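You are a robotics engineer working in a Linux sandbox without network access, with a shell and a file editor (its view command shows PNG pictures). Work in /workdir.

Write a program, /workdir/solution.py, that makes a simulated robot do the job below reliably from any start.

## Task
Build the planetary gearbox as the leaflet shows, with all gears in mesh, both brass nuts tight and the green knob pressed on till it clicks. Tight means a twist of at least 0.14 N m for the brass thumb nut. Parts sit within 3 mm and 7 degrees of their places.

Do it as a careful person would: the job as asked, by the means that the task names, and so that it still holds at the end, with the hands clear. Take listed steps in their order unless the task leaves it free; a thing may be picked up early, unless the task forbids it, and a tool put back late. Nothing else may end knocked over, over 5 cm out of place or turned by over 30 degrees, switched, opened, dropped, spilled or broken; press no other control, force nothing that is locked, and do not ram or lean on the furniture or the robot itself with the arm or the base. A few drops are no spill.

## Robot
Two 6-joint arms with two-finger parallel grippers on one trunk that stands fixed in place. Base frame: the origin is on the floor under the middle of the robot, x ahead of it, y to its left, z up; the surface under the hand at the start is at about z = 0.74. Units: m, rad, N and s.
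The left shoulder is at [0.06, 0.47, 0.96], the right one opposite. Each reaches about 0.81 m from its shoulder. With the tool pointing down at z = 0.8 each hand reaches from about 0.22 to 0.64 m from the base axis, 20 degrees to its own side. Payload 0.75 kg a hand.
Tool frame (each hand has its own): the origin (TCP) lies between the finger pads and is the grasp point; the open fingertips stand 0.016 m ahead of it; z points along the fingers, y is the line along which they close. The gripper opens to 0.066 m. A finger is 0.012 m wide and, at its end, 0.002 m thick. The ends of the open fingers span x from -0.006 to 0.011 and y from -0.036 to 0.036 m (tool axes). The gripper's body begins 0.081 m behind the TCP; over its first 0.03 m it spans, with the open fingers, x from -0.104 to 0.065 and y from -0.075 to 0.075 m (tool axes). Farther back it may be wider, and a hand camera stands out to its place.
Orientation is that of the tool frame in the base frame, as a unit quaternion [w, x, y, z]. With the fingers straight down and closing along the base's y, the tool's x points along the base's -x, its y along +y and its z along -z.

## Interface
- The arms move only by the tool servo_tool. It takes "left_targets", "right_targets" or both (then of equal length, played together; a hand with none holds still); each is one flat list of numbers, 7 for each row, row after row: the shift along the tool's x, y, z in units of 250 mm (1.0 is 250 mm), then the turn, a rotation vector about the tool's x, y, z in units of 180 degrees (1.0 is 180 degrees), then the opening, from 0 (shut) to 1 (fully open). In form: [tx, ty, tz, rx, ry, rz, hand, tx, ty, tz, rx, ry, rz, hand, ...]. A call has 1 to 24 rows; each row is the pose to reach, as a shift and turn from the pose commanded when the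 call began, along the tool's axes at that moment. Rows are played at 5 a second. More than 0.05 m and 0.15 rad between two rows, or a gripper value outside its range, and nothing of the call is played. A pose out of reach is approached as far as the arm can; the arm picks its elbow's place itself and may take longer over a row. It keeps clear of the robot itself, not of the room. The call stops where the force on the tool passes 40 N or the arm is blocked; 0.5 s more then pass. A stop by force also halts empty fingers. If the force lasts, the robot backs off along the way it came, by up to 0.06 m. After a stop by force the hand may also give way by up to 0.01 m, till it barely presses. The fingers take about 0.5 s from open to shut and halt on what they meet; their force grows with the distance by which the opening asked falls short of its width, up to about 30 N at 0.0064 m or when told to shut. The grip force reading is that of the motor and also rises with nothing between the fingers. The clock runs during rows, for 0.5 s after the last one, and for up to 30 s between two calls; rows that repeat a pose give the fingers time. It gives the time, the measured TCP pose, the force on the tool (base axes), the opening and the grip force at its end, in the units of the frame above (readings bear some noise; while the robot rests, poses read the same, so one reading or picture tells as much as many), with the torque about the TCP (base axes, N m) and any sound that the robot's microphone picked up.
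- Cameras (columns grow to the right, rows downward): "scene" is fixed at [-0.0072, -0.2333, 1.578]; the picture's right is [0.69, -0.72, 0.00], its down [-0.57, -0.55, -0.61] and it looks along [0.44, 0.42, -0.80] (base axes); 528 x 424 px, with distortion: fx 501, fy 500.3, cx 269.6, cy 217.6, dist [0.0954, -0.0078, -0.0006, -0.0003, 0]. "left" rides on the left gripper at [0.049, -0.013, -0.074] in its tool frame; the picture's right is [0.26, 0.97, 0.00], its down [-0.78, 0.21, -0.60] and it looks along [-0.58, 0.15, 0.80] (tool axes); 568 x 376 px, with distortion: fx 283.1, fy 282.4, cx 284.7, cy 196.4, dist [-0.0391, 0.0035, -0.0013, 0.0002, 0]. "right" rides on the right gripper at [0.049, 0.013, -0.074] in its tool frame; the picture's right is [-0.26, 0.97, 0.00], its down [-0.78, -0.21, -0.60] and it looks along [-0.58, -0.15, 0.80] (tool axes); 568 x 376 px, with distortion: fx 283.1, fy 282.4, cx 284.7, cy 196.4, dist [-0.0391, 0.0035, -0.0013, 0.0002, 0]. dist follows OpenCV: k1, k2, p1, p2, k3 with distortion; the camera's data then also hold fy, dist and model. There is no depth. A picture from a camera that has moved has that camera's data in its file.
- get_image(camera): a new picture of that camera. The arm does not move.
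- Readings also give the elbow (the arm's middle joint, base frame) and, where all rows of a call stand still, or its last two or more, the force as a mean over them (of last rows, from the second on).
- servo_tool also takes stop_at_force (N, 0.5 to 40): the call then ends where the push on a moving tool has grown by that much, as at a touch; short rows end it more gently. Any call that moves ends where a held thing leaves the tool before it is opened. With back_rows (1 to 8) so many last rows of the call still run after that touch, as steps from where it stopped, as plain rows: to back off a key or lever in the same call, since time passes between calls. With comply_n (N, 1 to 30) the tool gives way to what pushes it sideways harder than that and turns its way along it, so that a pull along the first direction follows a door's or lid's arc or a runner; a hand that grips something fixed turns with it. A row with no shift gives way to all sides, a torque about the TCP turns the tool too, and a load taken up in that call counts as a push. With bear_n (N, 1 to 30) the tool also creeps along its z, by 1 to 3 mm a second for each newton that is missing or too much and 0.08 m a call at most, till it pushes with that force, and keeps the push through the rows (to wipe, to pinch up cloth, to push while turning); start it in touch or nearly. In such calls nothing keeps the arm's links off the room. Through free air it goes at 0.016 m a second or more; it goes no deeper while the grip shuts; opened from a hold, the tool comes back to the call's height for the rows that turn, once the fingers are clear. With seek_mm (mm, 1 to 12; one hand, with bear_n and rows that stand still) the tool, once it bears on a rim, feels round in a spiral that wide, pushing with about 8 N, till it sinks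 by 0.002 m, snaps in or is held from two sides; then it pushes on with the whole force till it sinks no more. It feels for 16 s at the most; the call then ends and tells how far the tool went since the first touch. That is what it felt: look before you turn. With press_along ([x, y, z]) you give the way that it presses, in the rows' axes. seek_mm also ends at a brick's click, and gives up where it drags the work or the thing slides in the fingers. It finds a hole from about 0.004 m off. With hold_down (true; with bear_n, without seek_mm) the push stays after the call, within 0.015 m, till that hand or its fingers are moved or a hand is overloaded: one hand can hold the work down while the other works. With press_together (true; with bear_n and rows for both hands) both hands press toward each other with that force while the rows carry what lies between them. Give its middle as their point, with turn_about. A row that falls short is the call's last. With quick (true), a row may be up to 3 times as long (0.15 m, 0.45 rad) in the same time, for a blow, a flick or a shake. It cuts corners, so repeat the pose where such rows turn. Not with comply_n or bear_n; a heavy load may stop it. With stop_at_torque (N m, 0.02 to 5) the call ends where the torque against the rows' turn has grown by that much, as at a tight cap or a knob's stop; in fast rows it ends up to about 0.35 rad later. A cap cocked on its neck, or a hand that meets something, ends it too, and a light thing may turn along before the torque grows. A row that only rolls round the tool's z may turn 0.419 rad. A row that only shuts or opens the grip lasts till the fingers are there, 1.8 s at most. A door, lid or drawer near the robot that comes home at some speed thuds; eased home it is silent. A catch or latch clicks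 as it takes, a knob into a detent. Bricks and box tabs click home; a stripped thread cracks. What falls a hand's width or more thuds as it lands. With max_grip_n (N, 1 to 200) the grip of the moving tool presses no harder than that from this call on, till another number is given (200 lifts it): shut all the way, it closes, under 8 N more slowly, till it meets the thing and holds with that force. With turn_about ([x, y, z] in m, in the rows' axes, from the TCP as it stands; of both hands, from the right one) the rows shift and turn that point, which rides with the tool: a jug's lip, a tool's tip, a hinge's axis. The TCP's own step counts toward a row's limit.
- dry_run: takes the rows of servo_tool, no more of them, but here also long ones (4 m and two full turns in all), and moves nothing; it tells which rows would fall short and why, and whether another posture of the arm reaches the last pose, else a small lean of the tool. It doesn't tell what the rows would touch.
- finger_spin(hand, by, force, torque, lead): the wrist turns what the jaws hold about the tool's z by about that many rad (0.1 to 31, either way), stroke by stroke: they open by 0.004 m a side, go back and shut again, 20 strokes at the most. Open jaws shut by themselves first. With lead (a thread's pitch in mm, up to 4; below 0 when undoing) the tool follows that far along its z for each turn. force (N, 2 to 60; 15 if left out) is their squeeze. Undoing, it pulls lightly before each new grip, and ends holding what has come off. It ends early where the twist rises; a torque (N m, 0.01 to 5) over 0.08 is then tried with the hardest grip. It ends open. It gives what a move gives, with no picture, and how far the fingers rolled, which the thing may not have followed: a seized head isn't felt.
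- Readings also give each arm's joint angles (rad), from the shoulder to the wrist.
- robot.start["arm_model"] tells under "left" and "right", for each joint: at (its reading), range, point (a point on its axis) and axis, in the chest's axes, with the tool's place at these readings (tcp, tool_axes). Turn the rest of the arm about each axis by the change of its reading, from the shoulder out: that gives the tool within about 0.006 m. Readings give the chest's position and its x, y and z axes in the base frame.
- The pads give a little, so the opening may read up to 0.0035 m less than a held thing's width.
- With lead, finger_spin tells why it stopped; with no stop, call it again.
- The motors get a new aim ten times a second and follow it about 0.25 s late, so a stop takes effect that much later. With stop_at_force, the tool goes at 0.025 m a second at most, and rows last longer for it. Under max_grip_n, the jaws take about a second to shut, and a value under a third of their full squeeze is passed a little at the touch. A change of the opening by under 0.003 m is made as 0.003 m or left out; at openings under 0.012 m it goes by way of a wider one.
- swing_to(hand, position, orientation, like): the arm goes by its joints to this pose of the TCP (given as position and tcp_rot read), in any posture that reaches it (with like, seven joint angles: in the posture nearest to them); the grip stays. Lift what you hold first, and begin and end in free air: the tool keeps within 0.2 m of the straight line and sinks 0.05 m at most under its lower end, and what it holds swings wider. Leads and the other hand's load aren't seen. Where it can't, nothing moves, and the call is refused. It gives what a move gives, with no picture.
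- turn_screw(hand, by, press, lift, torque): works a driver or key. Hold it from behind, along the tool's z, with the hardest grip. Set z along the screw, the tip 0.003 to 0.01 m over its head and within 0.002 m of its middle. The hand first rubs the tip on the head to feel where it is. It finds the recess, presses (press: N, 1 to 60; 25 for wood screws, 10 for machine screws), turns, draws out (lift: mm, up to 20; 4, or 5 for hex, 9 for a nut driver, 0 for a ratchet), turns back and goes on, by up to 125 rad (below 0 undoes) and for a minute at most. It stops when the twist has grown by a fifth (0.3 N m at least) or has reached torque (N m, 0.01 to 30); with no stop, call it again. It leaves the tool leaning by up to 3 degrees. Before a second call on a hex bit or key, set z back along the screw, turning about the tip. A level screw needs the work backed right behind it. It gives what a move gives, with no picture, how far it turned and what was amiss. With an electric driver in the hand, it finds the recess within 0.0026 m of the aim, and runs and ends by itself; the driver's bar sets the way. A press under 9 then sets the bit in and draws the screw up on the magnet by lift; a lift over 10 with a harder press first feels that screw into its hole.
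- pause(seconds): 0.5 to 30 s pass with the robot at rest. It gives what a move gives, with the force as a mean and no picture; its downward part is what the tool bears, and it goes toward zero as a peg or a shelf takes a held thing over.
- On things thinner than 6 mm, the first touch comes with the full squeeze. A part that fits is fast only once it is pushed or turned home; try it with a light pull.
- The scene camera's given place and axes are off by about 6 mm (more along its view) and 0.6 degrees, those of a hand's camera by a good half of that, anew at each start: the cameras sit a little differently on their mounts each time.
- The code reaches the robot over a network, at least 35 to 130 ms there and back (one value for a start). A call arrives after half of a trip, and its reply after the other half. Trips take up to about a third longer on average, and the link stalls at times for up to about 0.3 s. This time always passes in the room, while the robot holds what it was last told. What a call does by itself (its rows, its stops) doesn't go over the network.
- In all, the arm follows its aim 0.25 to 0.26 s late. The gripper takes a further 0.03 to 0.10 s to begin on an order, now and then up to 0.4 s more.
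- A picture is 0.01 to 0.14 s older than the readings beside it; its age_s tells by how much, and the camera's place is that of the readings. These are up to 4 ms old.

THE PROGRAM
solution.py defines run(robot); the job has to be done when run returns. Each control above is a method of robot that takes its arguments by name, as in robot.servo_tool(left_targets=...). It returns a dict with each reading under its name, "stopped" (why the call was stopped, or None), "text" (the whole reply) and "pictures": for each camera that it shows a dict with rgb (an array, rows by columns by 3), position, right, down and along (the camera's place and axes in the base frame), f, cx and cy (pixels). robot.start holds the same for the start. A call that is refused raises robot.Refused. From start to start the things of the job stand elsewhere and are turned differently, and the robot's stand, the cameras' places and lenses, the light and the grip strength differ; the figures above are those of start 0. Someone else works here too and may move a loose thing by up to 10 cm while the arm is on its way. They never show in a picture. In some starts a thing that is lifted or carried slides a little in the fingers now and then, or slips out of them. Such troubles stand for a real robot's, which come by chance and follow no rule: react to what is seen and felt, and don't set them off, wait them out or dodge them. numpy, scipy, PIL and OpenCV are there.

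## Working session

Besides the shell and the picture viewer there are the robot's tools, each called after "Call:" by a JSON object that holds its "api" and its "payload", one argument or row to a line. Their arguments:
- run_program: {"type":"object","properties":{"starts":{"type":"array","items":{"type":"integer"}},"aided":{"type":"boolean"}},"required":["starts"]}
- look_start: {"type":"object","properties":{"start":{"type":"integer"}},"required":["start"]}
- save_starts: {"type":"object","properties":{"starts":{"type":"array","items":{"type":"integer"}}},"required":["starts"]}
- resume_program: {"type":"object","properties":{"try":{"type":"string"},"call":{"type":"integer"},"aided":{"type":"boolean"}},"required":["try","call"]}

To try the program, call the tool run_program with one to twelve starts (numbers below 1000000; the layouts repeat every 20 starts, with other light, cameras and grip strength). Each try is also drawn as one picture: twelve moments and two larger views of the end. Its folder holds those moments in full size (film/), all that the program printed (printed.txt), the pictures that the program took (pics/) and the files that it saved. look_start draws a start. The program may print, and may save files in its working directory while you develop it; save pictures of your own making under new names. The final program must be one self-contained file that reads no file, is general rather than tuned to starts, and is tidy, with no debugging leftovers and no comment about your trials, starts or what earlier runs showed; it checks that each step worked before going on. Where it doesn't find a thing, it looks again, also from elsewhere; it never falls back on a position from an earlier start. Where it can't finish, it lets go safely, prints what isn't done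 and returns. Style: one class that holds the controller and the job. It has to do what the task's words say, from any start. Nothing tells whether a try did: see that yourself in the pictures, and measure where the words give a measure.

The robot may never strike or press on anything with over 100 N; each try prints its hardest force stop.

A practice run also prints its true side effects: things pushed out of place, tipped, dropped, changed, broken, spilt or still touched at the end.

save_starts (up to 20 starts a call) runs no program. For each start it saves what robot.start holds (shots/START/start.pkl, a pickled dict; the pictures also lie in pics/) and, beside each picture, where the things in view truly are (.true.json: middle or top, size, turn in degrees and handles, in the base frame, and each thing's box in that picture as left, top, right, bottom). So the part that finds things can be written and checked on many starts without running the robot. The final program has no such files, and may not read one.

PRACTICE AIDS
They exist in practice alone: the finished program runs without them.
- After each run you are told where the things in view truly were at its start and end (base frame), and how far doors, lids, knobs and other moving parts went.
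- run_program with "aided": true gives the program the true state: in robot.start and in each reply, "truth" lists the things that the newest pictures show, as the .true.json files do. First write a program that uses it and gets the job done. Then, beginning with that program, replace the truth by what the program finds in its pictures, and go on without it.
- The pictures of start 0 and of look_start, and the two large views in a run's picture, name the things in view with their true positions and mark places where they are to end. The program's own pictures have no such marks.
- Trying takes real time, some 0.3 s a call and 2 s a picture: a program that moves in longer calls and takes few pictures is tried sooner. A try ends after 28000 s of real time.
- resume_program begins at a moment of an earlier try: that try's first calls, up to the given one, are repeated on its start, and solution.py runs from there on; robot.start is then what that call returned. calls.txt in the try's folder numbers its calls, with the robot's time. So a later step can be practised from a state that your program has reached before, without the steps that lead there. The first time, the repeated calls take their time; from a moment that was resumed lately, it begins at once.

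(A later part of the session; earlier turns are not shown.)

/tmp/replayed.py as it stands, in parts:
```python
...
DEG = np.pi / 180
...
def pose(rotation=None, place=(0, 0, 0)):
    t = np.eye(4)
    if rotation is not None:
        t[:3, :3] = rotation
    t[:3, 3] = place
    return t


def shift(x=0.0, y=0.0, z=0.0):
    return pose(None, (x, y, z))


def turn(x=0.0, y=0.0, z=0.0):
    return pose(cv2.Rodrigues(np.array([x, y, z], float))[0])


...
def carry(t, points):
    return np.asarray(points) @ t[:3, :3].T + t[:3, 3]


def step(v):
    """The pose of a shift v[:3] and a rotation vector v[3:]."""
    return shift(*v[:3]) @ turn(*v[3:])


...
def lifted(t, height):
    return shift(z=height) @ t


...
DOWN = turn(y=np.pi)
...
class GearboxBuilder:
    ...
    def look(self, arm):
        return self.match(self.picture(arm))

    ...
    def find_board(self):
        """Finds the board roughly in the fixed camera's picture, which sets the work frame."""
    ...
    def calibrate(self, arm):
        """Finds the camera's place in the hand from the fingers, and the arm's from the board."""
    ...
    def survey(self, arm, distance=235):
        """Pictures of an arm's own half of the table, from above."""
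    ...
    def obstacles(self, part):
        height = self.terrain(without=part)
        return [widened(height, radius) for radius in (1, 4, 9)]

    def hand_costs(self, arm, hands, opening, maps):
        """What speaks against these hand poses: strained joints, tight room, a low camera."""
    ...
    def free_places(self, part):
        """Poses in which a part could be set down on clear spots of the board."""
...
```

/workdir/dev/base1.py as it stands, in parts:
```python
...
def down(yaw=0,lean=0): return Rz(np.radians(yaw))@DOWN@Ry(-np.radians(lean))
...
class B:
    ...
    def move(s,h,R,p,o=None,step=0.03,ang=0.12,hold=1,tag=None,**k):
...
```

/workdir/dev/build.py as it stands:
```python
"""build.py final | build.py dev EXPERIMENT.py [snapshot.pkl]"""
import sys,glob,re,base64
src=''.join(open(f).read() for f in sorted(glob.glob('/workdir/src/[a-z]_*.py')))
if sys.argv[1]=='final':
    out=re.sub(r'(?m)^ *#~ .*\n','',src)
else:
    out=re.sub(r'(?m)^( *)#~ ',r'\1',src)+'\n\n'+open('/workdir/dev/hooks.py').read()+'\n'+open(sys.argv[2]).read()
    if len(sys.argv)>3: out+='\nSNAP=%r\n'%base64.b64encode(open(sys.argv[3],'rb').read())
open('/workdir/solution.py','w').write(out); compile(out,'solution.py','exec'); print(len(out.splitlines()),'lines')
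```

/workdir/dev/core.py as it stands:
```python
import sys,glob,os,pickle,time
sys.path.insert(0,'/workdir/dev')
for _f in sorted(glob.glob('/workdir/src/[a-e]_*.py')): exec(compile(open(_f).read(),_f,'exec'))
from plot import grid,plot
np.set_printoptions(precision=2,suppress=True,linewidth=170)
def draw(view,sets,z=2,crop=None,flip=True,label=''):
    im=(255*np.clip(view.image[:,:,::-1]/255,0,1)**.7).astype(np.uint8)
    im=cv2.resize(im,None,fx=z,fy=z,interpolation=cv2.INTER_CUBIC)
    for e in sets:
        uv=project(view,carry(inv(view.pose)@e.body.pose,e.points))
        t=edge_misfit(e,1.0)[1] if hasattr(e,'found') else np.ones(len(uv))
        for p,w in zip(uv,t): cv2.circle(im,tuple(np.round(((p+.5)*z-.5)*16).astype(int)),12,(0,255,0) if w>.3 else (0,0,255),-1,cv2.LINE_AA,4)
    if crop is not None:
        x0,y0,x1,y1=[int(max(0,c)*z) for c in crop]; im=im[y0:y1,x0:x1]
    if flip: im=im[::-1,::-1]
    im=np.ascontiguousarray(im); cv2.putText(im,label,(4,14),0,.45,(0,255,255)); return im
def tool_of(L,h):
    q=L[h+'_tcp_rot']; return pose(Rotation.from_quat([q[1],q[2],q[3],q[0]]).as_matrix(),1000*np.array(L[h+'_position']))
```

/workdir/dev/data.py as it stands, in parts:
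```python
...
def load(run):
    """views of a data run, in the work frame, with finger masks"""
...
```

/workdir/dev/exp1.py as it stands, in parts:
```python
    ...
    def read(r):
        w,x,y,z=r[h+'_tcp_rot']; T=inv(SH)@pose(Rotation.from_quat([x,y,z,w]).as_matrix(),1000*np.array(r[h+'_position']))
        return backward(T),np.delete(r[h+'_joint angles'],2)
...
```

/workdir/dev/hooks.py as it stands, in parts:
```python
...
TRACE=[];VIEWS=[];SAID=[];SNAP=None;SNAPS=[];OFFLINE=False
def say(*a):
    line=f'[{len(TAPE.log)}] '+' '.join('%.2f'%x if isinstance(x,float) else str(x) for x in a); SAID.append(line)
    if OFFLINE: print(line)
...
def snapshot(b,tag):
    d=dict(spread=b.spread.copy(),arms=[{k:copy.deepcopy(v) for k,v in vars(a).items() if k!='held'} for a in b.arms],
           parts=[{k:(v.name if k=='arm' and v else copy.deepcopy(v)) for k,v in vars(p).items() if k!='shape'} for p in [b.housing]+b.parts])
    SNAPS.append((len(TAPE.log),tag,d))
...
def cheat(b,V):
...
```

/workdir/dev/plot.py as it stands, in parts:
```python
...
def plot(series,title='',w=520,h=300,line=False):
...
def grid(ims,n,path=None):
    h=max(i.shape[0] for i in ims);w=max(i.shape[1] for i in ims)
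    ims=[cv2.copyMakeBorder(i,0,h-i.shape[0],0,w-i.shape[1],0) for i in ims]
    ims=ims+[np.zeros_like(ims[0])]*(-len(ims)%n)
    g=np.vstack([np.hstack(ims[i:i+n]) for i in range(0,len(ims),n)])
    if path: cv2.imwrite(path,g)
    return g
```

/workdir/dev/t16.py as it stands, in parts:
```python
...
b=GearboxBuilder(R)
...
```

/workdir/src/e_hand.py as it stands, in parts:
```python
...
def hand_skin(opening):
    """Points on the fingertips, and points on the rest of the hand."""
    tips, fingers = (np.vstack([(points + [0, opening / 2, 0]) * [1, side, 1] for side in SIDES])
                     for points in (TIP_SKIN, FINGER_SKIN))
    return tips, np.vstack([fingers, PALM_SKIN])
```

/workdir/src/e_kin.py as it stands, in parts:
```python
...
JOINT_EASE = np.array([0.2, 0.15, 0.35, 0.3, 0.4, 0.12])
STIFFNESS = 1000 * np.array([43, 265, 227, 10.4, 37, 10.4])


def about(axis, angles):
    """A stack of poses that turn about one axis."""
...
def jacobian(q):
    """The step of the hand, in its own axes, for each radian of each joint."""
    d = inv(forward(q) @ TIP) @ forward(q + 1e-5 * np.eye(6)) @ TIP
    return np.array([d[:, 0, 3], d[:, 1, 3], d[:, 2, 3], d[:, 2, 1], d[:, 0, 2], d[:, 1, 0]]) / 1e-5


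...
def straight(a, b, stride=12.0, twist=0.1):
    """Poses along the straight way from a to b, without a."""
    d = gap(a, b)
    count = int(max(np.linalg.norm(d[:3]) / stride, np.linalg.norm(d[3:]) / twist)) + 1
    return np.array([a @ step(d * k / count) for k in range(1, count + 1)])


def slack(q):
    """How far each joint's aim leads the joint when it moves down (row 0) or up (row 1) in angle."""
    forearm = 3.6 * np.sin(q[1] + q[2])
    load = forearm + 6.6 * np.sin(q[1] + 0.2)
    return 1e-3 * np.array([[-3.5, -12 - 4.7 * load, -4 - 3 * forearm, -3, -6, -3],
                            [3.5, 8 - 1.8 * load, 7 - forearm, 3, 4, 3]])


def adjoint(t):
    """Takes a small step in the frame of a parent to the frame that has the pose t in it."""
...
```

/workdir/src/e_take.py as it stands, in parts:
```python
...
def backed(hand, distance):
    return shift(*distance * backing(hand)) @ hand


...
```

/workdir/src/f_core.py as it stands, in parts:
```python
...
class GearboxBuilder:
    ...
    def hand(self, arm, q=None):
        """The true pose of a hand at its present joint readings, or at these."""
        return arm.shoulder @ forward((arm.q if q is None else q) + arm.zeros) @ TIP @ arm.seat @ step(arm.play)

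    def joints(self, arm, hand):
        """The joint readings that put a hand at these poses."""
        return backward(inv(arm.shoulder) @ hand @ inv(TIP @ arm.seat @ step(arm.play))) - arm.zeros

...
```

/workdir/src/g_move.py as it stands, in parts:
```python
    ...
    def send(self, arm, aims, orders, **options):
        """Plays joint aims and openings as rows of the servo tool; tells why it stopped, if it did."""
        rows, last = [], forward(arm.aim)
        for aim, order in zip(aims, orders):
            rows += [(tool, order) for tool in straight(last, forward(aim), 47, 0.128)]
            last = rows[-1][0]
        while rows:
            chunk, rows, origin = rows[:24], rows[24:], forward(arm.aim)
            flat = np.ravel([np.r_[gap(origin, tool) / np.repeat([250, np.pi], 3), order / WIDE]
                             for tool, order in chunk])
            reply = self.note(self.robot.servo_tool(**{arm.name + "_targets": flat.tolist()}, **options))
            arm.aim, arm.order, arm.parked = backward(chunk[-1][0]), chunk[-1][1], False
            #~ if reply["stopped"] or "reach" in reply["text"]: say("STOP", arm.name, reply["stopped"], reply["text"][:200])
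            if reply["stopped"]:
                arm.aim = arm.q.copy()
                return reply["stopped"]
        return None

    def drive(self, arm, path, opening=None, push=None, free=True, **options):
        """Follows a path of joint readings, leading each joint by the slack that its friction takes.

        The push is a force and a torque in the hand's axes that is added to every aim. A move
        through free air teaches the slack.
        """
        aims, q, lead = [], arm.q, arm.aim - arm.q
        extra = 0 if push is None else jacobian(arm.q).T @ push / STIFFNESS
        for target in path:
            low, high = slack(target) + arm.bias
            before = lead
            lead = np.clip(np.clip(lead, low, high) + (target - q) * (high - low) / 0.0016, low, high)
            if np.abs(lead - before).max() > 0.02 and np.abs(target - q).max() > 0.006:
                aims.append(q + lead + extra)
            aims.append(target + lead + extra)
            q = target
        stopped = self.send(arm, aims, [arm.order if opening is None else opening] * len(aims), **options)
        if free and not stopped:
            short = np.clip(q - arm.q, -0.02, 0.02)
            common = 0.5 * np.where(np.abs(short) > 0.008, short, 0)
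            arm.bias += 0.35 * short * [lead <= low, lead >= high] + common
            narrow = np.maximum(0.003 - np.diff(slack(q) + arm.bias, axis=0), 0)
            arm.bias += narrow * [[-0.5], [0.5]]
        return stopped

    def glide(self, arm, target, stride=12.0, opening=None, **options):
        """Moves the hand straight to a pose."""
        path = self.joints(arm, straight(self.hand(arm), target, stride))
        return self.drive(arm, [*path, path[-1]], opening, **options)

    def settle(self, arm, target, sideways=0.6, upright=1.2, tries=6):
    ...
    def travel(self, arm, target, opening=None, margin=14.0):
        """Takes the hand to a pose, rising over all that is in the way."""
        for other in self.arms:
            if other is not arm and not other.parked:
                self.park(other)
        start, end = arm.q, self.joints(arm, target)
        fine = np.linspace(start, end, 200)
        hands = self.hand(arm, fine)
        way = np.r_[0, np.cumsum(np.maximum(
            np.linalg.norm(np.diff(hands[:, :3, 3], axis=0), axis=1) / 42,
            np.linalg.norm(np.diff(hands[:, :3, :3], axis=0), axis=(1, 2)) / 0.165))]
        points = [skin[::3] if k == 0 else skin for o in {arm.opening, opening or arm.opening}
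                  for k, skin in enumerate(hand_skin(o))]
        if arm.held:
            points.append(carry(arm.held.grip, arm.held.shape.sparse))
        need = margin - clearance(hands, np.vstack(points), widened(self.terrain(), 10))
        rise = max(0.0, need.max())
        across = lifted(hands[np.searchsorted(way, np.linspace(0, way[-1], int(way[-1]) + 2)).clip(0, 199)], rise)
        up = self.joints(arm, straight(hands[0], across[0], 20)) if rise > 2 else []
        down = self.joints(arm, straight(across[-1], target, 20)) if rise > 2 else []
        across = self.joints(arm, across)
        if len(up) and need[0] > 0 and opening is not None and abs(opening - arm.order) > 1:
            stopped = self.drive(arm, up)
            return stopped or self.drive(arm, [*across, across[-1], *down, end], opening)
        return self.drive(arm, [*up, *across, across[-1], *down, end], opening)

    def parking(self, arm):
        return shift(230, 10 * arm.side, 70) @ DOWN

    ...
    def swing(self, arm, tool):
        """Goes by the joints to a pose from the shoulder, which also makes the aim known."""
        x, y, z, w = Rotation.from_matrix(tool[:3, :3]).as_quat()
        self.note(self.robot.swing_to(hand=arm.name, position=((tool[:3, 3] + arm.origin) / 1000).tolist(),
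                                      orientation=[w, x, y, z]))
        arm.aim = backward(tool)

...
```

Call:
{"api": "resume_program", "payload": {
  "try": "011_start105",
  "call": 53,
  "aided": true
}}

```text
start 105: the program ran to its end; ended at 244 s after 78 calls; force stops 0; side effects: none; picture: runs/015_start105/film.png
truly, at the start (base frame, m): black ball bearing middle [0.55, 0.358, 0.756], turned -19.0 degrees; teal planet carrier middle [0.473, 0.386, 0.76], turned 11.0 degrees; steel planet axle middle [0.529, 0.312, 0.764], turned -135.0 degrees; orange planet gear middle [0.468, 0.193, 0.759], turned 90.0 degrees; steel planet axle middle [0.48, 0.244, 0.764], turned 34.0 degrees; orange planet gear middle [0.495, -0.105, 0.759], turned -90.0 degrees; steel planet axle middle [0.395, 0.139, 0.752], turned -123.0 degrees; orange planet gear middle [0.495, -0.16, 0.759], turned -90.0 degrees; grey ring gear middle [0.632, 0.265, 0.759], turned 177.0 degrees; yellow sun gear middle [0.412, -0.235, 0.775], turned 13.0 degrees; white gearbox cover middle [0.617, -0.134, 0.758], turned 151.0 degrees; brass thumb nut middle [0.361, 0.033, 0.746], turned -164.0 degrees; brass thumb nut middle [0.432, -0.115, 0.758], turned -90.0 degrees; green drive knob middle [0.423, -0.172, 0.759], turned 173.0 degrees; black gearbox housing middle [0.53, 0.07, 0.779], turned -90.0 degrees; gearbox kit board middle [0.53, 0.07, 0.75], turned -90.0 degrees
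truly, at the end (base frame, m): black ball bearing middle [0.55, 0.358, 0.756], turned -19.0 degrees; teal planet carrier middle [0.473, 0.386, 0.76], turned 11.0 degrees; steel planet axle middle [0.529, 0.312, 0.764], turned -135.0 degrees; orange planet gear middle [0.468, 0.193, 0.759], turned 90.0 degrees; steel planet axle middle [0.48, 0.244, 0.764], turned 34.0 degrees; steel planet axle middle [0.395, 0.128, 0.752], turned -84.0 degrees; grey ring gear middle [0.632, 0.265, 0.759], turned 177.0 degrees; yellow sun gear middle [0.412, -0.235, 0.775], turned 13.0 degrees; white gearbox cover middle [0.617, -0.134, 0.758], turned 151.0 degrees; brass thumb nut middle [0.361, 0.033, 0.746], turned -164.0 degrees; brass thumb nut middle [0.432, -0.115, 0.758], turned -90.0 degrees; green drive knob middle [0.423, -0.172, 0.759], turned 173.0 degrees; black gearbox housing middle [0.53, 0.07, 0.779], turned -90.0 degrees; gearbox kit board middle [0.53, 0.07, 0.75], turned -90.0 degrees; leaflet middle [0.823, 0.044, 0.873], turned -90.0 degrees
calls 78 cpu 2
```

```bash
cd /workdir; grep -v sees runs/015*/said.txt | cut -c1-400
```

```text
[0] 0 [-0.79  0.9   1.13  0.04  1.12 -2.49]
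[15] 0 z/side/F [4.6 4.6 2.2 2.  1.9 1.9 1.9 1.9 2. ] [1.9 1.7 1.  1.6 1.4 1.3 1.3 1.2 1.2] [-7.9  4.3  3.9 -1.9 10.3 12.3 13.8 16.1 15.4] seen 2.10 lowest 2.03
[16] 15 [-0.75  1.21  0.53 -0.05  1.65 -0.36]
[30] 15 z/side/F [9.7 4.9 8.3 4.3 5.  4.3 3.8 3.7 3.6] [1.2 0.3 2.2 3.  3.8 3.6 3.6 3.6 3.8] [-7.   3.5 -5.9  5.1 -6.6  3.1  8.3  9.4 12.6] seen 3.53 lowest 2.26
[31] -35 [-0.81  1.37  0.29  0.08  2.09 -3.03]
[32] STOP left None time_s: 125.0
left_position: [0.4173, 0.1196, 0.8044]
left_tcp_rot: [-0.045, 0.721, -0.641, -0.26]
left_contact_force: [-12.7, 13.1, 2.8]
left_wrist_torque: [-0.34, -0.16, 0.0]
left_width: 0.0256
left
[34] STOP left None time_s: 129.0
left_position: [0.4089, 0.1231, 0.7798]
left_tcp_rot: [-0.087, 0.778, -0.563, -0.264]
left_contact_force: [-17.8, 21.4, 2.8]
left_wrist_torque: [-0.32, -0.18, -0.04]
left_width: 0.0256
l
[39] STOP left None time_s: 138.7
left_position: [0.407, 0.1211, 0.7741]
left_tcp_rot: [-0.083, 0.764, -0.585, -0.261]
left_contact_force: [12.5, -12.9, 2.6]
left_wrist_torque: [0.15, 0.24, -0.04]
left_width: 0.0256
left
[44] STOP left None time_s: 151.5
left_position: [0.4086, 0.1122, 0.7741]
left_tcp_rot: [-0.073, 0.75, -0.61, -0.245]
left_contact_force: [12.5, -15.0, 5.4]
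left_wrist_torque: [-0.16, -0.13, -0.07]
left_width: 0.0256
lef
[45] -35 z/side/F [11.4 10.2  9.6  7.6  7.7  8.7  7.3  7.6  7.5] [55.6 55.4 54.4 53.9 51.9 51.8 49.6 50.6 47.2] [4.4 3.6 3.6 2.6 3.6 4.2 4.9 6.1 5.4] seen 7.47 lowest 2.26
[46] 35 [-0.72  1.38  0.29 -0.18  2.05 -0.36]
[47] STOP left None time_s: 158.6
left_position: [0.418, 0.1196, 0.8354]
left_tcp_rot: [-0.166, -0.194, 0.945, 0.205]
left_contact_force: [-4.6, 3.1, 1.3]
left_wrist_torque: [-0.13, -0.29, 0.03]
left_width: 0.0256
left_g
[51] STOP left None time_s: 166.3
left_position: [0.4242, 0.132, 0.7866]
left_tcp_rot: [-0.225, -0.004, 0.963, 0.147]
left_contact_force: [-24.6, 19.9, 4.8]
left_wrist_torque: [-0.16, -0.32, 0.06]
left_width: 0.0256
left
[56] STOP left None time_s: 179.1
left_position: [0.4301, 0.1347, 0.7847]
left_tcp_rot: [-0.208, -0.042, 0.965, 0.156]
left_contact_force: [7.5, -6.6, 3.1]
left_wrist_torque: [0.31, 0.18, 0.0]
left_width: 0.0256
left_gra
[60] 35 z/side/F [24.6 20.3 23.1 20.6 19.  22.3 17.3 21.7 19.7] [54.7 56.3 53.4 54.3 55.  53.6 54.9 53.1 54.4] [4.8 1.4 3.4 2.7 3.  3.1 1.6 3.9 3. ] seen 19.67 lowest 13.39
[61] 0 [-0.79  0.9   1.13  0.04  1.12 -2.49]
[62] STOP left None time_s: 192.9
left_position: [0.4293, 0.1241, 0.8303]
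left_tcp_rot: [-0.142, -0.196, 0.948, 0.205]
left_contact_force: [18.0, -16.0, -5.6]
left_wrist_torque: [0.14, 0.3, -0.02]
left_width: 0.0
left_gr
[64] STOP left None time_s: 196.0
left_position: [0.4417, 0.1572, 0.8278]
left_tcp_rot: [-0.153, 0.076, 0.948, 0.269]
left_contact_force: [-16.5, 16.3, 2.8]
left_wrist_torque: [-0.2, -0.1, -0.04]
left_width: 0.0
left_gra
[67] STOP left None time_s: 198.3
left_position: [0.4415, 0.1582, 0.8271]
left_tcp_rot: [-0.159, 0.115, 0.941, 0.275]
left_contact_force: [-20.2, 20.1, 2.1]
left_wrist_torque: [-0.3, -0.17, -0.07]
left_width: 0.0
left_gr
[77] 0 z/side/F [25.1  1.3  3.6 -0.5 -2.3 -5.4 -6.3 -7.4 -7.3] [74.3 81.7 80.5 82.8 83.6 84.4 84.3 85.3 85.3] [-6.8 -4.5 -3.2 -4.4 -6.4 -6.9 -7.3 -7.1 -6.2] seen -7.64 lowest -8.58
```

View /workdir/v/a.png

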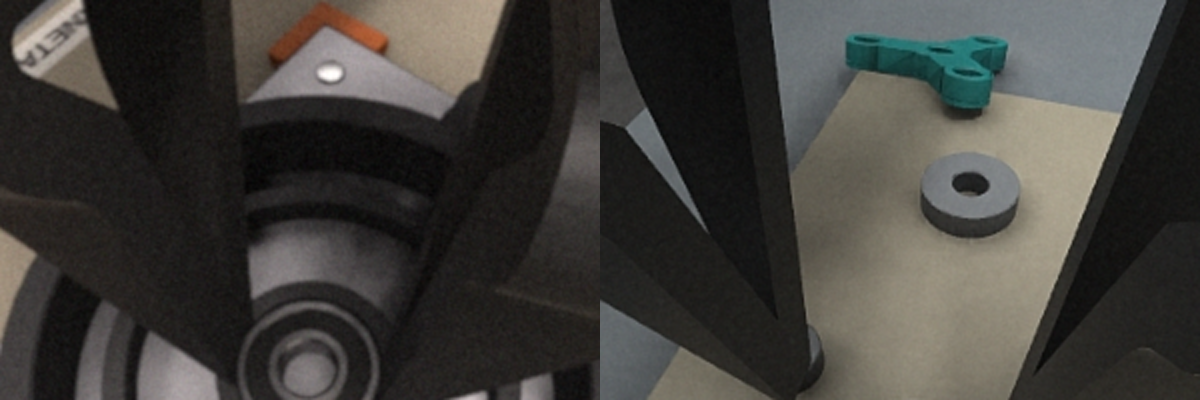

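```bash
cd /workdir; sed -i 's/if reply\["stopped"\] or "reach" in reply\["text"\]: say("STOP", arm.name, reply\["stopped"\], reply\["text"\]\[:200\])/if reply["stopped"] or "reach" in reply["text"]: say("STOP", arm.name, reply["stopped"], [l[:150] for l in reply["text"].split("\\n") if "reach" in l])/' src/g_move.py
cat > dev/e_fine.py <<'EOF'
def experiment(b):
    arm=b.arms[0]; H=shift(z=70)@turn(z=-50*DEG)@DOWN@turn(y=-20*DEG)
    b.travel(arm,H,20); E=np.eye(6)
    def rec(tag):
        L=TAPE.log[-1][2]; TRACE.append((tag,arm.aim.copy(),arm.q.copy(),b.hand(arm),np.array(L['left_joint angles'])))
    for mode in range(3):
      for j,d in ((0,.001),(4,.002),(3,.002)):
        for s in [1]*12+[-1]*16+[1]*4:
            a=arm.aim+E[j]*d*s
            rows=[[a,a,a],[a+E[5]*.06,a,a],[a-E[1]*.015,a,a]][mode]
            b.send(arm,rows,[20]*3); rec((mode,j))
EOF
python dev/build.py dev dev/e_fine.py /tmp/snap.pkl
cat > dev/t20.py <<'EOF'
from core import *
T=pickle.load(open(glob.glob('runs/016*')[0]+'/tape.pkl','rb'))['trace']; ims=[]
for mode in range(3):
  for j in (0,4,3):
    J=[t for t in T if t[0]==(mode,j)]; a=np.array([t[1] for t in J]);q=np.array([t[2] for t in J]); r=np.array([np.delete(t[4],2) for t in J]); r=r*np.sign((r[11]-r[0])[j])
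    ims.append(plot([(1e3*(a[:,j]-a[0,j]),1e3*(q[:,j]-a[0,j])),(1e3*(a[:,j]-a[0,j]),1e3*(r[:,j]-r[0,j]+q[0,j]-a[0,j]))],'mode %d j%d'%(mode,j),420,230,True))
grid(ims,3,'v/a.png')
EOF
```

```text
1593 lines
```

Call:
{"api": "resume_program", "payload": {
  "try": "011_start105",
  "call": 53,
  "aided": true
}}

```text
start 105: the program ran to its end; ended at 425 s after 289 calls; force stops 0; side effects: none; picture: runs/016_start105/film.png
truly, at the start (base frame, m): black ball bearing middle [0.55, 0.358, 0.756], turned -19.0 degrees; teal planet carrier middle [0.473, 0.386, 0.76], turned 11.0 degrees; steel planet axle middle [0.529, 0.312, 0.764], turned -135.0 degrees; orange planet gear middle [0.468, 0.193, 0.759], turned 90.0 degrees; steel planet axle middle [0.48, 0.244, 0.764], turned 34.0 degrees; orange planet gear middle [0.495, -0.105, 0.759], turned -90.0 degrees; steel planet axle middle [0.395, 0.139, 0.752], turned -123.0 degrees; orange planet gear middle [0.495, -0.16, 0.759], turned -90.0 degrees; grey ring gear middle [0.632, 0.265, 0.759], turned 177.0 degrees; yellow sun gear middle [0.412, -0.235, 0.775], turned 13.0 degrees; white gearbox cover middle [0.617, -0.134, 0.758], turned 151.0 degrees; brass thumb nut middle [0.361, 0.033, 0.746], turned -164.0 degrees; brass thumb nut middle [0.432, -0.115, 0.758], turned -90.0 degrees; green drive knob middle [0.423, -0.172, 0.759], turned 173.0 degrees; black gearbox housing middle [0.53, 0.07, 0.779], turned -90.0 degrees; gearbox kit board middle [0.53, 0.07, 0.75], turned -90.0 degrees
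truly, at the end (base frame, m): black ball bearing middle [0.55, 0.358, 0.756], turned -19.0 degrees; teal planet carrier middle [0.473, 0.386, 0.76], turned 11.0 degrees; steel planet axle middle [0.529, 0.312, 0.764], turned -135.0 degrees; orange planet gear middle [0.468, 0.193, 0.759], turned 90.0 degrees; steel planet axle middle [0.48, 0.244, 0.764], turned 34.0 degrees; orange planet gear middle [0.495, -0.105, 0.759], turned -90.0 degrees; steel planet axle middle [0.395, 0.139, 0.752], turned -123.0 degrees; orange planet gear middle [0.495, -0.16, 0.759], turned -90.0 degrees; grey ring gear middle [0.632, 0.265, 0.759], turned 177.0 degrees; yellow sun gear middle [0.412, -0.235, 0.775], turned 13.0 degrees; white gearbox cover middle [0.617, -0.134, 0.758], turned 151.0 degrees; brass thumb nut middle [0.361, 0.033, 0.746], turned -164.0 degrees; brass thumb nut middle [0.432, -0.115, 0.758], turned -90.0 degrees; green drive knob middle [0.423, -0.172, 0.759], turned 173.0 degrees; black gearbox housing middle [0.53, 0.07, 0.779], turned -90.0 degrees; gearbox kit board middle [0.53, 0.07, 0.75], turned -90.0 degrees
calls 289 cpu 1
```

```bash
cd /workdir; python dev/t20.py
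```

```text
(no output)
```

View /workdir/v/a.png

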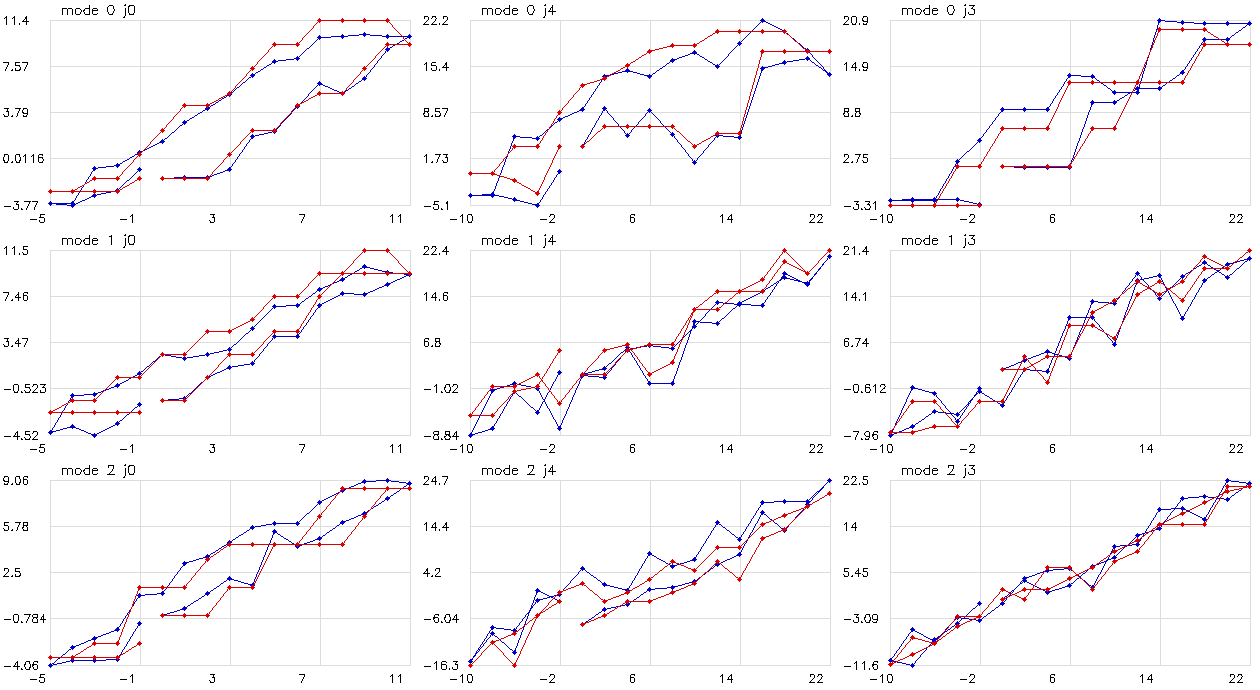

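```bash
cd /workdir; python - <<'EOF'
p='/workdir/src/e_kin.py'; s=open(p).read()
s=s.replace('''    return 1e-3 * np.array([[-3.5, -12 - 4.7 * load, -4 - 3 * forearm, -3, -6, -3],
                            [3.5, 8 - 1.8 * load, 7 - forearm, 3, 4, 3]])''','''    return 1e-3 * np.array([[-2, -12 - 4.7 * load, -2 - 3 * forearm, -1, -2, -1],
                            [2, 8 - 1.8 * load, 5 - forearm, 1, 0, 1]])''')
open(p,'w').write(s)
p='/workdir/src/g_move.py'; s=open(p).read()
s=s.replace('''    def drive(self, arm, path, opening=None, push=None, free=True, **options):
        """Follows a path of joint readings, leading each joint by the slack that its friction takes.

        The push is a force and a torque in the hand's axes that is added to every aim. A move
        through free air teaches the slack.
        """
        aims, q, lead = [], arm.q, arm.aim - arm.q
        extra = 0 if push is None else jacobian(arm.q).T @ push / STIFFNESS
''','''    def finish(self, arm, aims, q, opening=None, **options):
        """Plays joint aims, then rocks the last one within the shoulder's slack at the angles q.

        The robot takes over the wrist's aim only after a step of some size; the rocking is that step.
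        """
        rock = np.sign((slack(q) + arm.bias)[:, 1].mean() - (aims[-1] - q)[1]) * np.array([0, 0.015, 0, 0, 0, 0])
        aims = [*aims, aims[-1] + rock, aims[-1], aims[-1]]
        return self.send(arm, aims, [arm.order if opening is None else opening] * len(aims), **options)

    def drive(self, arm, path, opening=None, free=True, **options):
        """Follows a path of joint readings, leading each joint by the slack that its friction takes.

        A move through free air teaches the slack.
        """
        aims, q, lead = [], arm.q, arm.aim - arm.q
''')
s=s.replace('''                aims.append(q + lead + extra)
            aims.append(target + lead + extra)
            q = target
        stopped = self.send(arm, aims, [arm.order if opening is None else opening] * len(aims), **options)
''','''                aims.append(q + lead)
            aims.append(target + lead)
            q = target
        stopped = self.finish(arm, aims, q, opening, **options)
        #~ TRACE.append(("drive", arm.name, free, q, arm.q.copy(), arm.aim.copy(), np.array([lead <= low, lead >= high]), arm.bias.copy()))
''')
s=s.replace("narrow = np.maximum(0.003 -","narrow = np.maximum(0.001 -")
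s=s.replace('''        path = self.joints(arm, straight(self.hand(arm), target, stride))
        return self.drive(arm, [*path, path[-1]], opening, **options)
''','''        return self.drive(arm, self.joints(arm, straight(self.hand(arm), target, stride)), opening, **options)

    def hover(self, arm, target, stride=6.0):
        """Comes down to a pose, and rests the aims of the waist and the elbow amid their slack."""
        if self.hand(arm)[2, 3] < target[2, 3] + 5:
            self.glide(arm, backed(target, 8))
        self.glide(arm, target, stride)
        arm.ease = (arm.aim - arm.q)[1]
        arm.fine = np.where(FINE_JOINTS, arm.aim, arm.q + (slack(arm.q) + arm.bias).mean(0))

    def pressure(self, arm):
        """How far, in mm, the shoulder's aim lies deeper than it does on a free way down."""
        return ((arm.aim - arm.q)[1] - arm.ease) * np.linalg.norm((self.hand(arm) - arm.shoulder)[:2, 3])

    def nudge(self, arm, move, spin=0.0, press=2.5, point=np.zeros(3)):
        """A small move of a point of the hand after hover, by the wrist and the sinking shoulder alone.

        The shoulder's aim goes down no farther than to press (mm) beyond what the hand rests on.
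        """
        hand = self.hand(arm)
        slopes = adjoint(pose(hand[:3, :3].T, point)) @ jacobian(arm.q + arm.zeros)
        slopes = slopes[[0, 1, 2, 5]][:, FINE_JOINTS]
        lever = np.linalg.norm((hand - arm.shoulder)[:2, 3])
        sink = np.linalg.solve(slopes, np.r_[move, spin])[0]
        spare = max(press - self.pressure(arm), 0) / lever
        blocked = self.pressure(arm) > 1.5
        sink = np.clip(sink, 0, spare if blocked else max(spare, sink))
        wrist = np.linalg.solve(slopes[[0, 1, 3], 1:], np.r_[move[:2], spin] - slopes[[0, 1, 3], 0] * sink * (not blocked))
        start, change = arm.fine, np.r_[0, sink, 0, wrist]
        arm.fine = start + change
        count = int(sink * lever / 2.5) + 1
        return self.finish(arm, [start + change * (k + 1) / count for k in range(count)], arm.q + change)
''')
s=s.replace("self.drive(arm, [*across, across[-1], *down, end], opening)","self.drive(arm, [*across, across[-1], *down], opening)").replace("[*up, *across, across[-1], *down, end]","[*up, *across, across[-1], *down]")
open(p,'w').write(s)
p='/workdir/src/e_kin.py'; s=open(p).read()
s=s.replace("STIFFNESS = 1000 * np.array([43, 265, 227, 10.4, 37, 10.4])\n","FINE_JOINTS = np.array([False, True, False, True, True, True])\n")
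open(p,'w').write(s)
EOF
cat > dev/e_touch.py <<'EOF'
def experiment(b):
    for arm in b.arms: b.swing(arm,b.parking(arm)); arm.parked=True
    b.find_board(); V=[]
    for arm in b.arms[::-1]: V+=[b.calibrate(arm)]+b.survey(arm)
    cheat(b,V); snapshot(b,'found'); knob=b.parts[-1]; spots=b.free_places(knob); spots=spots[spots[:,2,2]>.9]; maps=b.obstacles(None)
    for arm in b.arms:
      for beta,op in ((0,26),(-35,26),(35,26),(0,2),(-18,26),(18,26)):
        Hs=(spots[:,None]@about(2,np.arange(0,360,10)*DEG)@DOWN@turn(y=beta*DEG)).reshape(-1,4,4); c=b.hand_costs(arm,lifted(Hs,7),op,maps); H=Hs[c.argmin()]
        if not np.isfinite(c.min()): continue
        b.travel(arm,lifted(H,24),op); b.look(arm); b.hover(arm,lifted(H,13)); Z=[]
        for k in range(12):
            b.nudge(arm,np.r_[H[:2,3]-b.hand(arm)[:2,3],-2],press=5); h=b.hand(arm); Z.append([h[2,3],np.linalg.norm(h[:2,3]-H[:2,3]),b.pressure(arm),TAPE.log[-1][2][arm.name+'_mean force'][2]])
            if b.pressure(arm)>4: break
        b.look(arm); h=b.hand(arm); TRACE.append(('touch',arm.name,beta,op,np.array(Z),h,arm.q.copy())); say(arm.name,beta,op,'seen',h[2,3],'lowest',carry(h,hand_skin(arm.opening)[0])[:,2].min())
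        b.glide(arm,lifted(H,30))
EOF
python dev/build.py dev dev/e_touch.py
```

```text
1633 lines
```

Call:
{"api": "run_program", "payload": {
  "starts": [105,100,102],
  "aided": true
}}

```text
start 105: the program ran to its end; ended at 97 s after 58 calls; force stops 0; side effects: none; picture: runs/017_start105/film.png
truly, at the start (base frame, m): black ball bearing middle [0.55, 0.358, 0.756], turned -19.0 degrees; teal planet carrier middle [0.473, 0.386, 0.76], turned 11.0 degrees; steel planet axle middle [0.529, 0.312, 0.764], turned -135.0 degrees; orange planet gear middle [0.468, 0.193, 0.759], turned 90.0 degrees; steel planet axle middle [0.48, 0.244, 0.764], turned 34.0 degrees; orange planet gear middle [0.495, -0.105, 0.759], turned -90.0 degrees; steel planet axle middle [0.395, 0.139, 0.752], turned -123.0 degrees; orange planet gear middle [0.495, -0.16, 0.759], turned -90.0 degrees; grey ring gear middle [0.632, 0.265, 0.759], turned 177.0 degrees; yellow sun gear middle [0.412, -0.235, 0.775], turned 13.0 degrees; white gearbox cover middle [0.617, -0.134, 0.758], turned 151.0 degrees; brass thumb nut middle [0.361, 0.033, 0.746], turned -164.0 degrees; brass thumb nut middle [0.432, -0.115, 0.758], turned -90.0 degrees; green drive knob middle [0.423, -0.172, 0.759], turned 173.0 degrees; black gearbox housing middle [0.53, 0.07, 0.779], turned -90.0 degrees; gearbox kit board middle [0.53, 0.07, 0.75], turned -90.0 degrees
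truly, at the end (base frame, m): black ball bearing middle [0.55, 0.358, 0.756], turned -19.0 degrees; teal planet carrier middle [0.473, 0.386, 0.76], turned 11.0 degrees; steel planet axle middle [0.529, 0.312, 0.764], turned -135.0 degrees; orange planet gear middle [0.468, 0.193, 0.759], turned 90.0 degrees; steel planet axle middle [0.48, 0.244, 0.764], turned 34.0 degrees; orange planet gear middle [0.495, -0.105, 0.759], turned -90.0 degrees; steel planet axle middle [0.395, 0.139, 0.752], turned -123.0 degrees; grey ring gear middle [0.632, 0.265, 0.759], turned 177.0 degrees; yellow sun gear middle [0.412, -0.235, 0.775], turned 13.0 degrees; white gearbox cover middle [0.617, -0.134, 0.758], turned 151.0 degrees; brass thumb nut middle [0.361, 0.033, 0.746], turned -164.0 degrees; brass thumb nut middle [0.432, -0.115, 0.758], turned -90.0 degrees; green drive knob middle [0.423, -0.172, 0.759], turned 173.0 degrees; black gearbox housing middle [0.53, 0.07, 0.779], turned -90.0 degrees; gearbox kit board middle [0.53, 0.07, 0.75], turned -90.0 degrees; leaflet middle [0.823, 0.044, 0.873], turned -90.0 degrees
Traceback (most recent call last):
  File "solution.py", line 1590, in run
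    experiment(B)
    ~~~~~~~~~~^^^
  File "solution.py", line 1630, in experiment
    b.nudge(arm,np.r_[H[:2,3]-b.hand(arm)[:2,3],-2],press=5); h=b.hand(arm); Z.append([h[2,3],np.linalg.norm(h[:2,3]-H[:2,3]),b.pressure(arm),TAPE.log[-1][2][arm.name+'_mean force'][2]])
                                                                                                                                              ~~~~~~~~~~~~~~~^^^^^^^^^^^^^^^^^^^^^^^^
KeyError: 'left_mean force'

calls 58 cpu 11

start 100: the program ran to its end; ended at 89 s after 56 calls; force stops 0; side effects: gear ring is still touched; picture: runs/017_start100/film.png
truly, at the start (base frame, m): black ball bearing middle [0.417, 0.338, 0.756], turned -141.0 degrees; teal planet carrier middle [0.385, 0.493, 0.753], turned -149.0 degrees; steel planet axle middle [0.465, 0.373, 0.764], turned -114.0 degrees; orange planet gear middle [0.333, 0.175, 0.753], turned 175.0 degrees; steel planet axle middle [0.354, 0.391, 0.764], turned 77.0 degrees; orange planet gear middle [0.445, -0.005, 0.759], turned -90.0 degrees; steel planet axle middle [0.489, 0.478, 0.764], turned -87.0 degrees; orange planet gear middle [0.445, -0.06, 0.759], turned -90.0 degrees; grey ring gear middle [0.542, 0.365, 0.759], turned -90.0 degrees; yellow sun gear middle [0.441, -0.171, 0.762], turned -170.0 degrees; white gearbox cover middle [0.565, -0.018, 0.758], turned -117.0 degrees; brass thumb nut middle [0.336, 0.219, 0.746], turned 175.0 degrees; brass thumb nut middle [0.352, -0.02, 0.758], turned -16.0 degrees; green drive knob middle [0.359, -0.086, 0.759], turned -1.0 degrees; black gearbox housing middle [0.48, 0.17, 0.779], turned -90.0 degrees; gearbox kit board middle [0.48, 0.17, 0.75], turned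 -90.0 degrees
truly, at the end (base frame, m): black ball bearing middle [0.417, 0.338, 0.756], turned -141.0 degrees; teal planet carrier middle [0.385, 0.493, 0.753], turned -149.0 degrees; steel planet axle middle [0.465, 0.373, 0.764], turned -115.0 degrees; orange planet gear middle [0.333, 0.175, 0.753], turned 175.0 degrees; steel planet axle middle [0.354, 0.391, 0.764], turned 77.0 degrees; orange planet gear middle [0.445, -0.005, 0.759], turned -90.0 degrees; steel planet axle middle [0.489, 0.478, 0.764], turned -87.0 degrees; orange planet gear middle [0.445, -0.06, 0.759], turned -90.0 degrees; grey ring gear middle [0.542, 0.365, 0.759], turned -90.0 degrees; yellow sun gear middle [0.441, -0.171, 0.762], turned -170.0 degrees; white gearbox cover middle [0.565, -0.018, 0.758], turned -117.0 degrees; brass thumb nut middle [0.336, 0.219, 0.746], turned 175.0 degrees; brass thumb nut middle [0.352, -0.02, 0.758], turned -16.0 degrees; green drive knob middle [0.359, -0.086, 0.759], turned -1.0 degrees; blue cloth middle [0.664, 0.615, 0.763], its own corners [[0.587, 0.638, 0.741], [0.594, 0.526, 0.747], [0.741, 0.649, 0.741], [0.648, 0.676, 0.758]], 21% lying open; black gearbox housing middle [0.48, 0.17, 0.779], turned -90.0 degrees
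Traceback (most recent call last):
  File "solution.py", line 1590, in run
    experiment(B)
    ~~~~~~~~~~^^^
  File "solution.py", line 1630, in experiment
    b.nudge(arm,np.r_[H[:2,3]-b.hand(arm)[:2,3],-2],press=5); h=b.hand(arm); Z.append([h[2,3],np.linalg.norm(h[:2,3]-H[:2,3]),b.pressure(arm),TAPE.log[-1][2][arm.name+'_mean force'][2]])
                                                                                                                                              ~~~~~~~~~~~~~~~^^^^^^^^^^^^^^^^^^^^^^^^
KeyError: 'left_mean force'

calls 56 cpu 9

start 102: the program ran to its end; ended at 93 s after 56 calls; force stops 0; side effects: none; picture: runs/017_start102/film.png
truly, at the start (base frame, m): black ball bearing middle [0.39, 0.182, 0.756], turned 21.0 degrees; teal planet carrier middle [0.286, 0.288, 0.75], turned 98.0 degrees; steel planet axle middle [0.278, 0.216, 0.745], turned -79.0 degrees; orange planet gear middle [0.294, 0.056, 0.756], turned 142.0 degrees; steel planet axle middle [0.395, 0.217, 0.764], turned 73.0 degrees; orange planet gear middle [0.395, -0.105, 0.759], turned -90.0 degrees; steel planet axle middle [0.441, 0.218, 0.764], turned -116.0 degrees; orange planet gear middle [0.395, -0.16, 0.759], turned -90.0 degrees; grey ring gear middle [0.484, 0.319, 0.759], turned -25.0 degrees; yellow sun gear middle [0.382, -0.32, 0.753], turned 171.0 degrees; white gearbox cover middle [0.513, -0.151, 0.758], turned -16.0 degrees; brass thumb nut middle [0.461, -0.043, 0.758], turned -172.0 degrees; brass thumb nut middle [0.281, -0.153, 0.746], turned -102.0 degrees; green drive knob middle [0.348, -0.211, 0.759], turned 179.0 degrees; black gearbox housing middle [0.43, 0.07, 0.779], turned -90.0 degrees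; gearbox kit board middle [0.43, 0.07, 0.75], turned -90.0 degrees
truly, at the end (base frame, m): steel planet axle middle [0.441, 0.218, 0.764], turned -116.0 degrees; orange planet gear middle [0.395, -0.16, 0.759], turned -90.0 degrees; grey ring gear middle [0.484, 0.319, 0.759], turned -25.0 degrees; yellow sun gear middle [0.382, -0.32, 0.753], turned 171.0 degrees; white gearbox cover middle [0.513, -0.151, 0.758], turned -16.0 degrees; brass thumb nut middle [0.281, -0.153, 0.746], turned -102.0 degrees; green drive knob middle [0.348, -0.211, 0.759], turned 179.0 degrees; gearbox kit board middle [0.43, 0.07, 0.75], turned -90.0 degrees; blue cloth middle [0.614, 0.515, 0.763], its own corners [[0.537, 0.538, 0.741], [0.544, 0.426, 0.747], [0.691, 0.549, 0.741], [0.598, 0.576, 0.758]], 21% lying open; leaflet middle [0.719, 0.07, 0.873], turned -90.0 degrees
Traceback (most recent call last):
  File "solution.py", line 1590, in run
    experiment(B)
    ~~~~~~~~~~^^^
  File "solution.py", line 1630, in experiment
    b.nudge(arm,np.r_[H[:2,3]-b.hand(arm)[:2,3],-2],press=5); h=b.hand(arm); Z.append([h[2,3],np.linalg.norm(h[:2,3]-H[:2,3]),b.pressure(arm),TAPE.log[-1][2][arm.name+'_mean force'][2]])
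                                                                                                                                              ~~~~~~~~~~~~~~~^^^^^^^^^^^^^^^^^^^^^^^^
KeyError: 'left_mean force'

calls 56 cpu 11
```

```bash
cd /workdir; for d in runs/017*; do grep "lowest\|STOP\|Error" $d/said.txt | awk '{printf "%s %s %s: %s/%s | ", substr($2,1,1),$3,$4,$6,$8}'; echo; done; python - <<'EOF'
import pickle,glob,numpy as np
np.set_printoptions(precision=1,suppress=True,linewidth=200)
T=[t for t in pickle.load(open('/workdir/runs/017_start105/tape.pkl','rb'))['trace'] if t[0]=='touch']
for t in T[:6]: print(t[1:4],*t[4].T)
EOF
```

```text
' force' : / | 
' force' : / | 
' force' : / | 
```

```bash
cd /workdir; sed -i "s/TAPE.log\[-1\]\[2\]\[arm.name+'_mean force'\]\[2\]/TAPE.log[-1][2][arm.name+'_contact_force'][2]/" dev/e_touch.py; python dev/build.py dev dev/e_touch.py
```

```text
1633 lines
```

Call:
{"api": "run_program", "payload": {
  "starts": [105,102],
  "aided": true
}}

```text
start 105: the program ran to its end; ended at 314 s after 194 calls; force stops 0; side effects: none; picture: runs/018_start105/film.png
truly, at the start (base frame, m): black ball bearing middle [0.55, 0.358, 0.756], turned -19.0 degrees; teal planet carrier middle [0.473, 0.386, 0.76], turned 11.0 degrees; steel planet axle middle [0.529, 0.312, 0.764], turned -135.0 degrees; orange planet gear middle [0.468, 0.193, 0.759], turned 90.0 degrees; steel planet axle middle [0.48, 0.244, 0.764], turned 34.0 degrees; orange planet gear middle [0.495, -0.105, 0.759], turned -90.0 degrees; steel planet axle middle [0.395, 0.139, 0.752], turned -123.0 degrees; orange planet gear middle [0.495, -0.16, 0.759], turned -90.0 degrees; grey ring gear middle [0.632, 0.265, 0.759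], turned 177.0 degrees; yellow sun gear middle [0.412, -0.235, 0.775], turned 13.0 degrees; white gearbox cover middle [0.617, -0.134, 0.758], turned 151.0 degrees; brass thumb nut middle [0.361, 0.033, 0.746], turned -164.0 degrees; brass thumb nut middle [0.432, -0.115, 0.758], turned -90.0 degrees; green drive knob middle [0.423, -0.172, 0.759], turned 173.0 degrees; black gearbox housing middle [0.53, 0.07, 0.779], turned -90.0 degrees; gearbox kit board middle [0.53, 0.07, 0.75], turned -90.0 degrees
truly, at the end (base frame, m): black ball bearing middle [0.55, 0.358, 0.756], turned -19.0 degrees; teal planet carrier middle [0.473, 0.386, 0.76], turned 11.0 degrees; steel planet axle middle [0.529, 0.312, 0.764], turned -135.0 degrees; orange planet gear middle [0.468, 0.193, 0.759], turned 90.0 degrees; steel planet axle middle [0.48, 0.244, 0.764], turned 34.0 degrees; orange planet gear middle [0.495, -0.105, 0.759], turned -90.0 degrees; steel planet axle middle [0.395, 0.139, 0.752], turned -123.0 degrees; grey ring gear middle [0.632, 0.265, 0.759], turned 177.0 degrees; white gearbox cover middle [0.617, -0.134, 0.758], turned 151.0 degrees; brass thumb nut middle [0.361, 0.033, 0.746], turned -164.0 degrees; brass thumb nut middle [0.432, -0.115, 0.758], turned -90.0 degrees; green drive knob middle [0.423, -0.172, 0.759], turned 173.0 degrees; black gearbox housing middle [0.53, 0.07, 0.779], turned -90.0 degrees; gearbox kit board middle [0.53, 0.07, 0.75], turned -90.0 degrees; leaflet middle [0.823, 0.044, 0.873], turned -90.0 degrees
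calls 194 cpu 15

start 102: the program ran to its end; ended at 315 s after 207 calls; force stops 0; side effects: none; picture: runs/018_start102/film.png
truly, at the start (base frame, m): black ball bearing middle [0.39, 0.182, 0.756], turned 21.0 degrees; teal planet carrier middle [0.286, 0.288, 0.75], turned 98.0 degrees; steel planet axle middle [0.278, 0.216, 0.745], turned -79.0 degrees; orange planet gear middle [0.294, 0.056, 0.756], turned 142.0 degrees; steel planet axle middle [0.395, 0.217, 0.764], turned 73.0 degrees; orange planet gear middle [0.395, -0.105, 0.759], turned -90.0 degrees; steel planet axle middle [0.441, 0.218, 0.764], turned -116.0 degrees; orange planet gear middle [0.395, -0.16, 0.759], turned -90.0 degrees; grey ring gear middle [0.484, 0.319, 0.759], turned -25.0 degrees; yellow sun gear middle [0.382, -0.32, 0.753], turned 171.0 degrees; white gearbox cover middle [0.513, -0.151, 0.758], turned -16.0 degrees; brass thumb nut middle [0.461, -0.043, 0.758], turned -172.0 degrees; brass thumb nut middle [0.281, -0.153, 0.746], turned -102.0 degrees; green drive knob middle [0.348, -0.211, 0.759], turned 179.0 degrees; black gearbox housing middle [0.43, 0.07, 0.779], turned -90.0 degrees; gearbox kit board middle [0.43, 0.07, 0.75], turned -90.0 degrees
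truly, at the end (base frame, m): orange planet gear middle [0.294, 0.056, 0.756], turned 143.0 degrees; orange planet gear middle [0.395, -0.105, 0.759], turned -90.0 degrees; steel planet axle middle [0.441, 0.218, 0.764], turned -116.0 degrees; orange planet gear middle [0.395, -0.16, 0.759], turned -90.0 degrees; grey ring gear middle [0.484, 0.318, 0.759], turned -24.0 degrees; yellow sun gear middle [0.382, -0.32, 0.753], turned 171.0 degrees; white gearbox cover middle [0.513, -0.151, 0.758], turned -16.0 degrees; brass thumb nut middle [0.461, -0.043, 0.758], turned -172.0 degrees; brass thumb nut middle [0.281, -0.153, 0.746], turned -102.0 degrees; green drive knob middle [0.348, -0.211, 0.759], turned 179.0 degrees; black gearbox housing middle [0.43, 0.07, 0.779], turned -90.0 degrees; gearbox kit board middle [0.43, 0.07, 0.75], turned -90.0 degrees; leaflet middle [0.719, 0.07, 0.873], turned -90.0 degrees; blue cloth middle [0.614, 0.515, 0.763], its own corners [[0.537, 0.538, 0.741], [0.544, 0.426, 0.747], [0.691, 0.549, 0.741], [0.598, 0.576, 0.758]], 21% lying open
calls 207 cpu 15
```

```bash
cd /workdir; for d in runs/018*; do grep "lowest\|STOP\|Error" $d/said.txt | awk '{printf "%s %s %s: %s/%s | ", substr($2,1,1),$3,$4,$6,$8}'; echo; done; python - <<'EOF'
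import pickle,glob,numpy as np
np.set_printoptions(precision=1,suppress=True,linewidth=200)
T=[t for t in pickle.load(open('/workdir/runs/018_start105/tape.pkl','rb'))['trace'] if t[0]=='touch']
for t in T[:6]: print(t[1:4],*t[4].T)
EOF
```

```text
l 0 26: 1.70/1.58 | l -35 26: 4.58/1.82 | l 35 26: 5.37/2.50 | l 0 2: 1.78/1.77 | l -18 26: 3.31/1.75 | l 18 26: 3.84/2.31 | r 0 26: 0.94/0.90 | r -35 26: 4.25/1.45 | r 35 26: 5.14/2.17 | r 0 2: 1.22/1.19 | r -18 26: 3.01/1.42 | r 18 26: 3.04/1.46 | 
l 0 26: 4.04/4.00 | l -35 26: 18.69/15.88 | l 35 26: 19.41/16.61 | l 0 2: 2.05/1.99 | l -18 26: 15.41/13.81 | l 18 26: 17.74/16.16 | r 0 26: 1.31/1.24 | r -35 26: 4.34/1.54 | r 35 26: 4.72/1.79 | r 0 2: 0.72/0.66 | r -18 26: 2.90/1.36 | r 18 26: 2.99/1.37 | 
('left', 0, 26) [13.  11.5  9.5  7.6  5.5  4. ] [0.4 1.1 0.6 1.3 0.2 0.8] [0.3 1.1 1.4 1.4 2.1 4.1] [4.2 4.8 4.9 5.1 3.6 4.3]
('left', -35, 26) [18.7 18.6] [1.8 1.6] [1.7 4.4] [ 9.6 10.2]
('left', 35, 26) [19.  19.  19.  19.1] [1.7 1.8 0.8 0.6] [0.9 2.6 3.3 4.8] [11.  11.7 12.  13. ]
('left', 0, 2) [11.4 10.5 10.   7.2  3.2  1.9  1.9  1.9  2.1  2.   1.7] [1.4 0.9 0.5 0.4 0.7 0.7 2.1 2.2 0.9 0.4 0.3] [-2.9 -1.2 -0.6 -1.  -2.4 -1.8 -1.8  0.2  3.1  2.1  4.3] [ 4.1  3.4  5.   3.8  4.2  6.   5.9  6.7  7.1  9.3 15.3]
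('left', -18, 26) [15.5 15.4] [1.  0.8] [2.4 4.2] [6.1 9.3]
('left', 18, 26) [17.4 17.4 17.5] [1.4 1.1 0.9] [1.7 3.5 5.4] [11.3 10.1 11. ]
```

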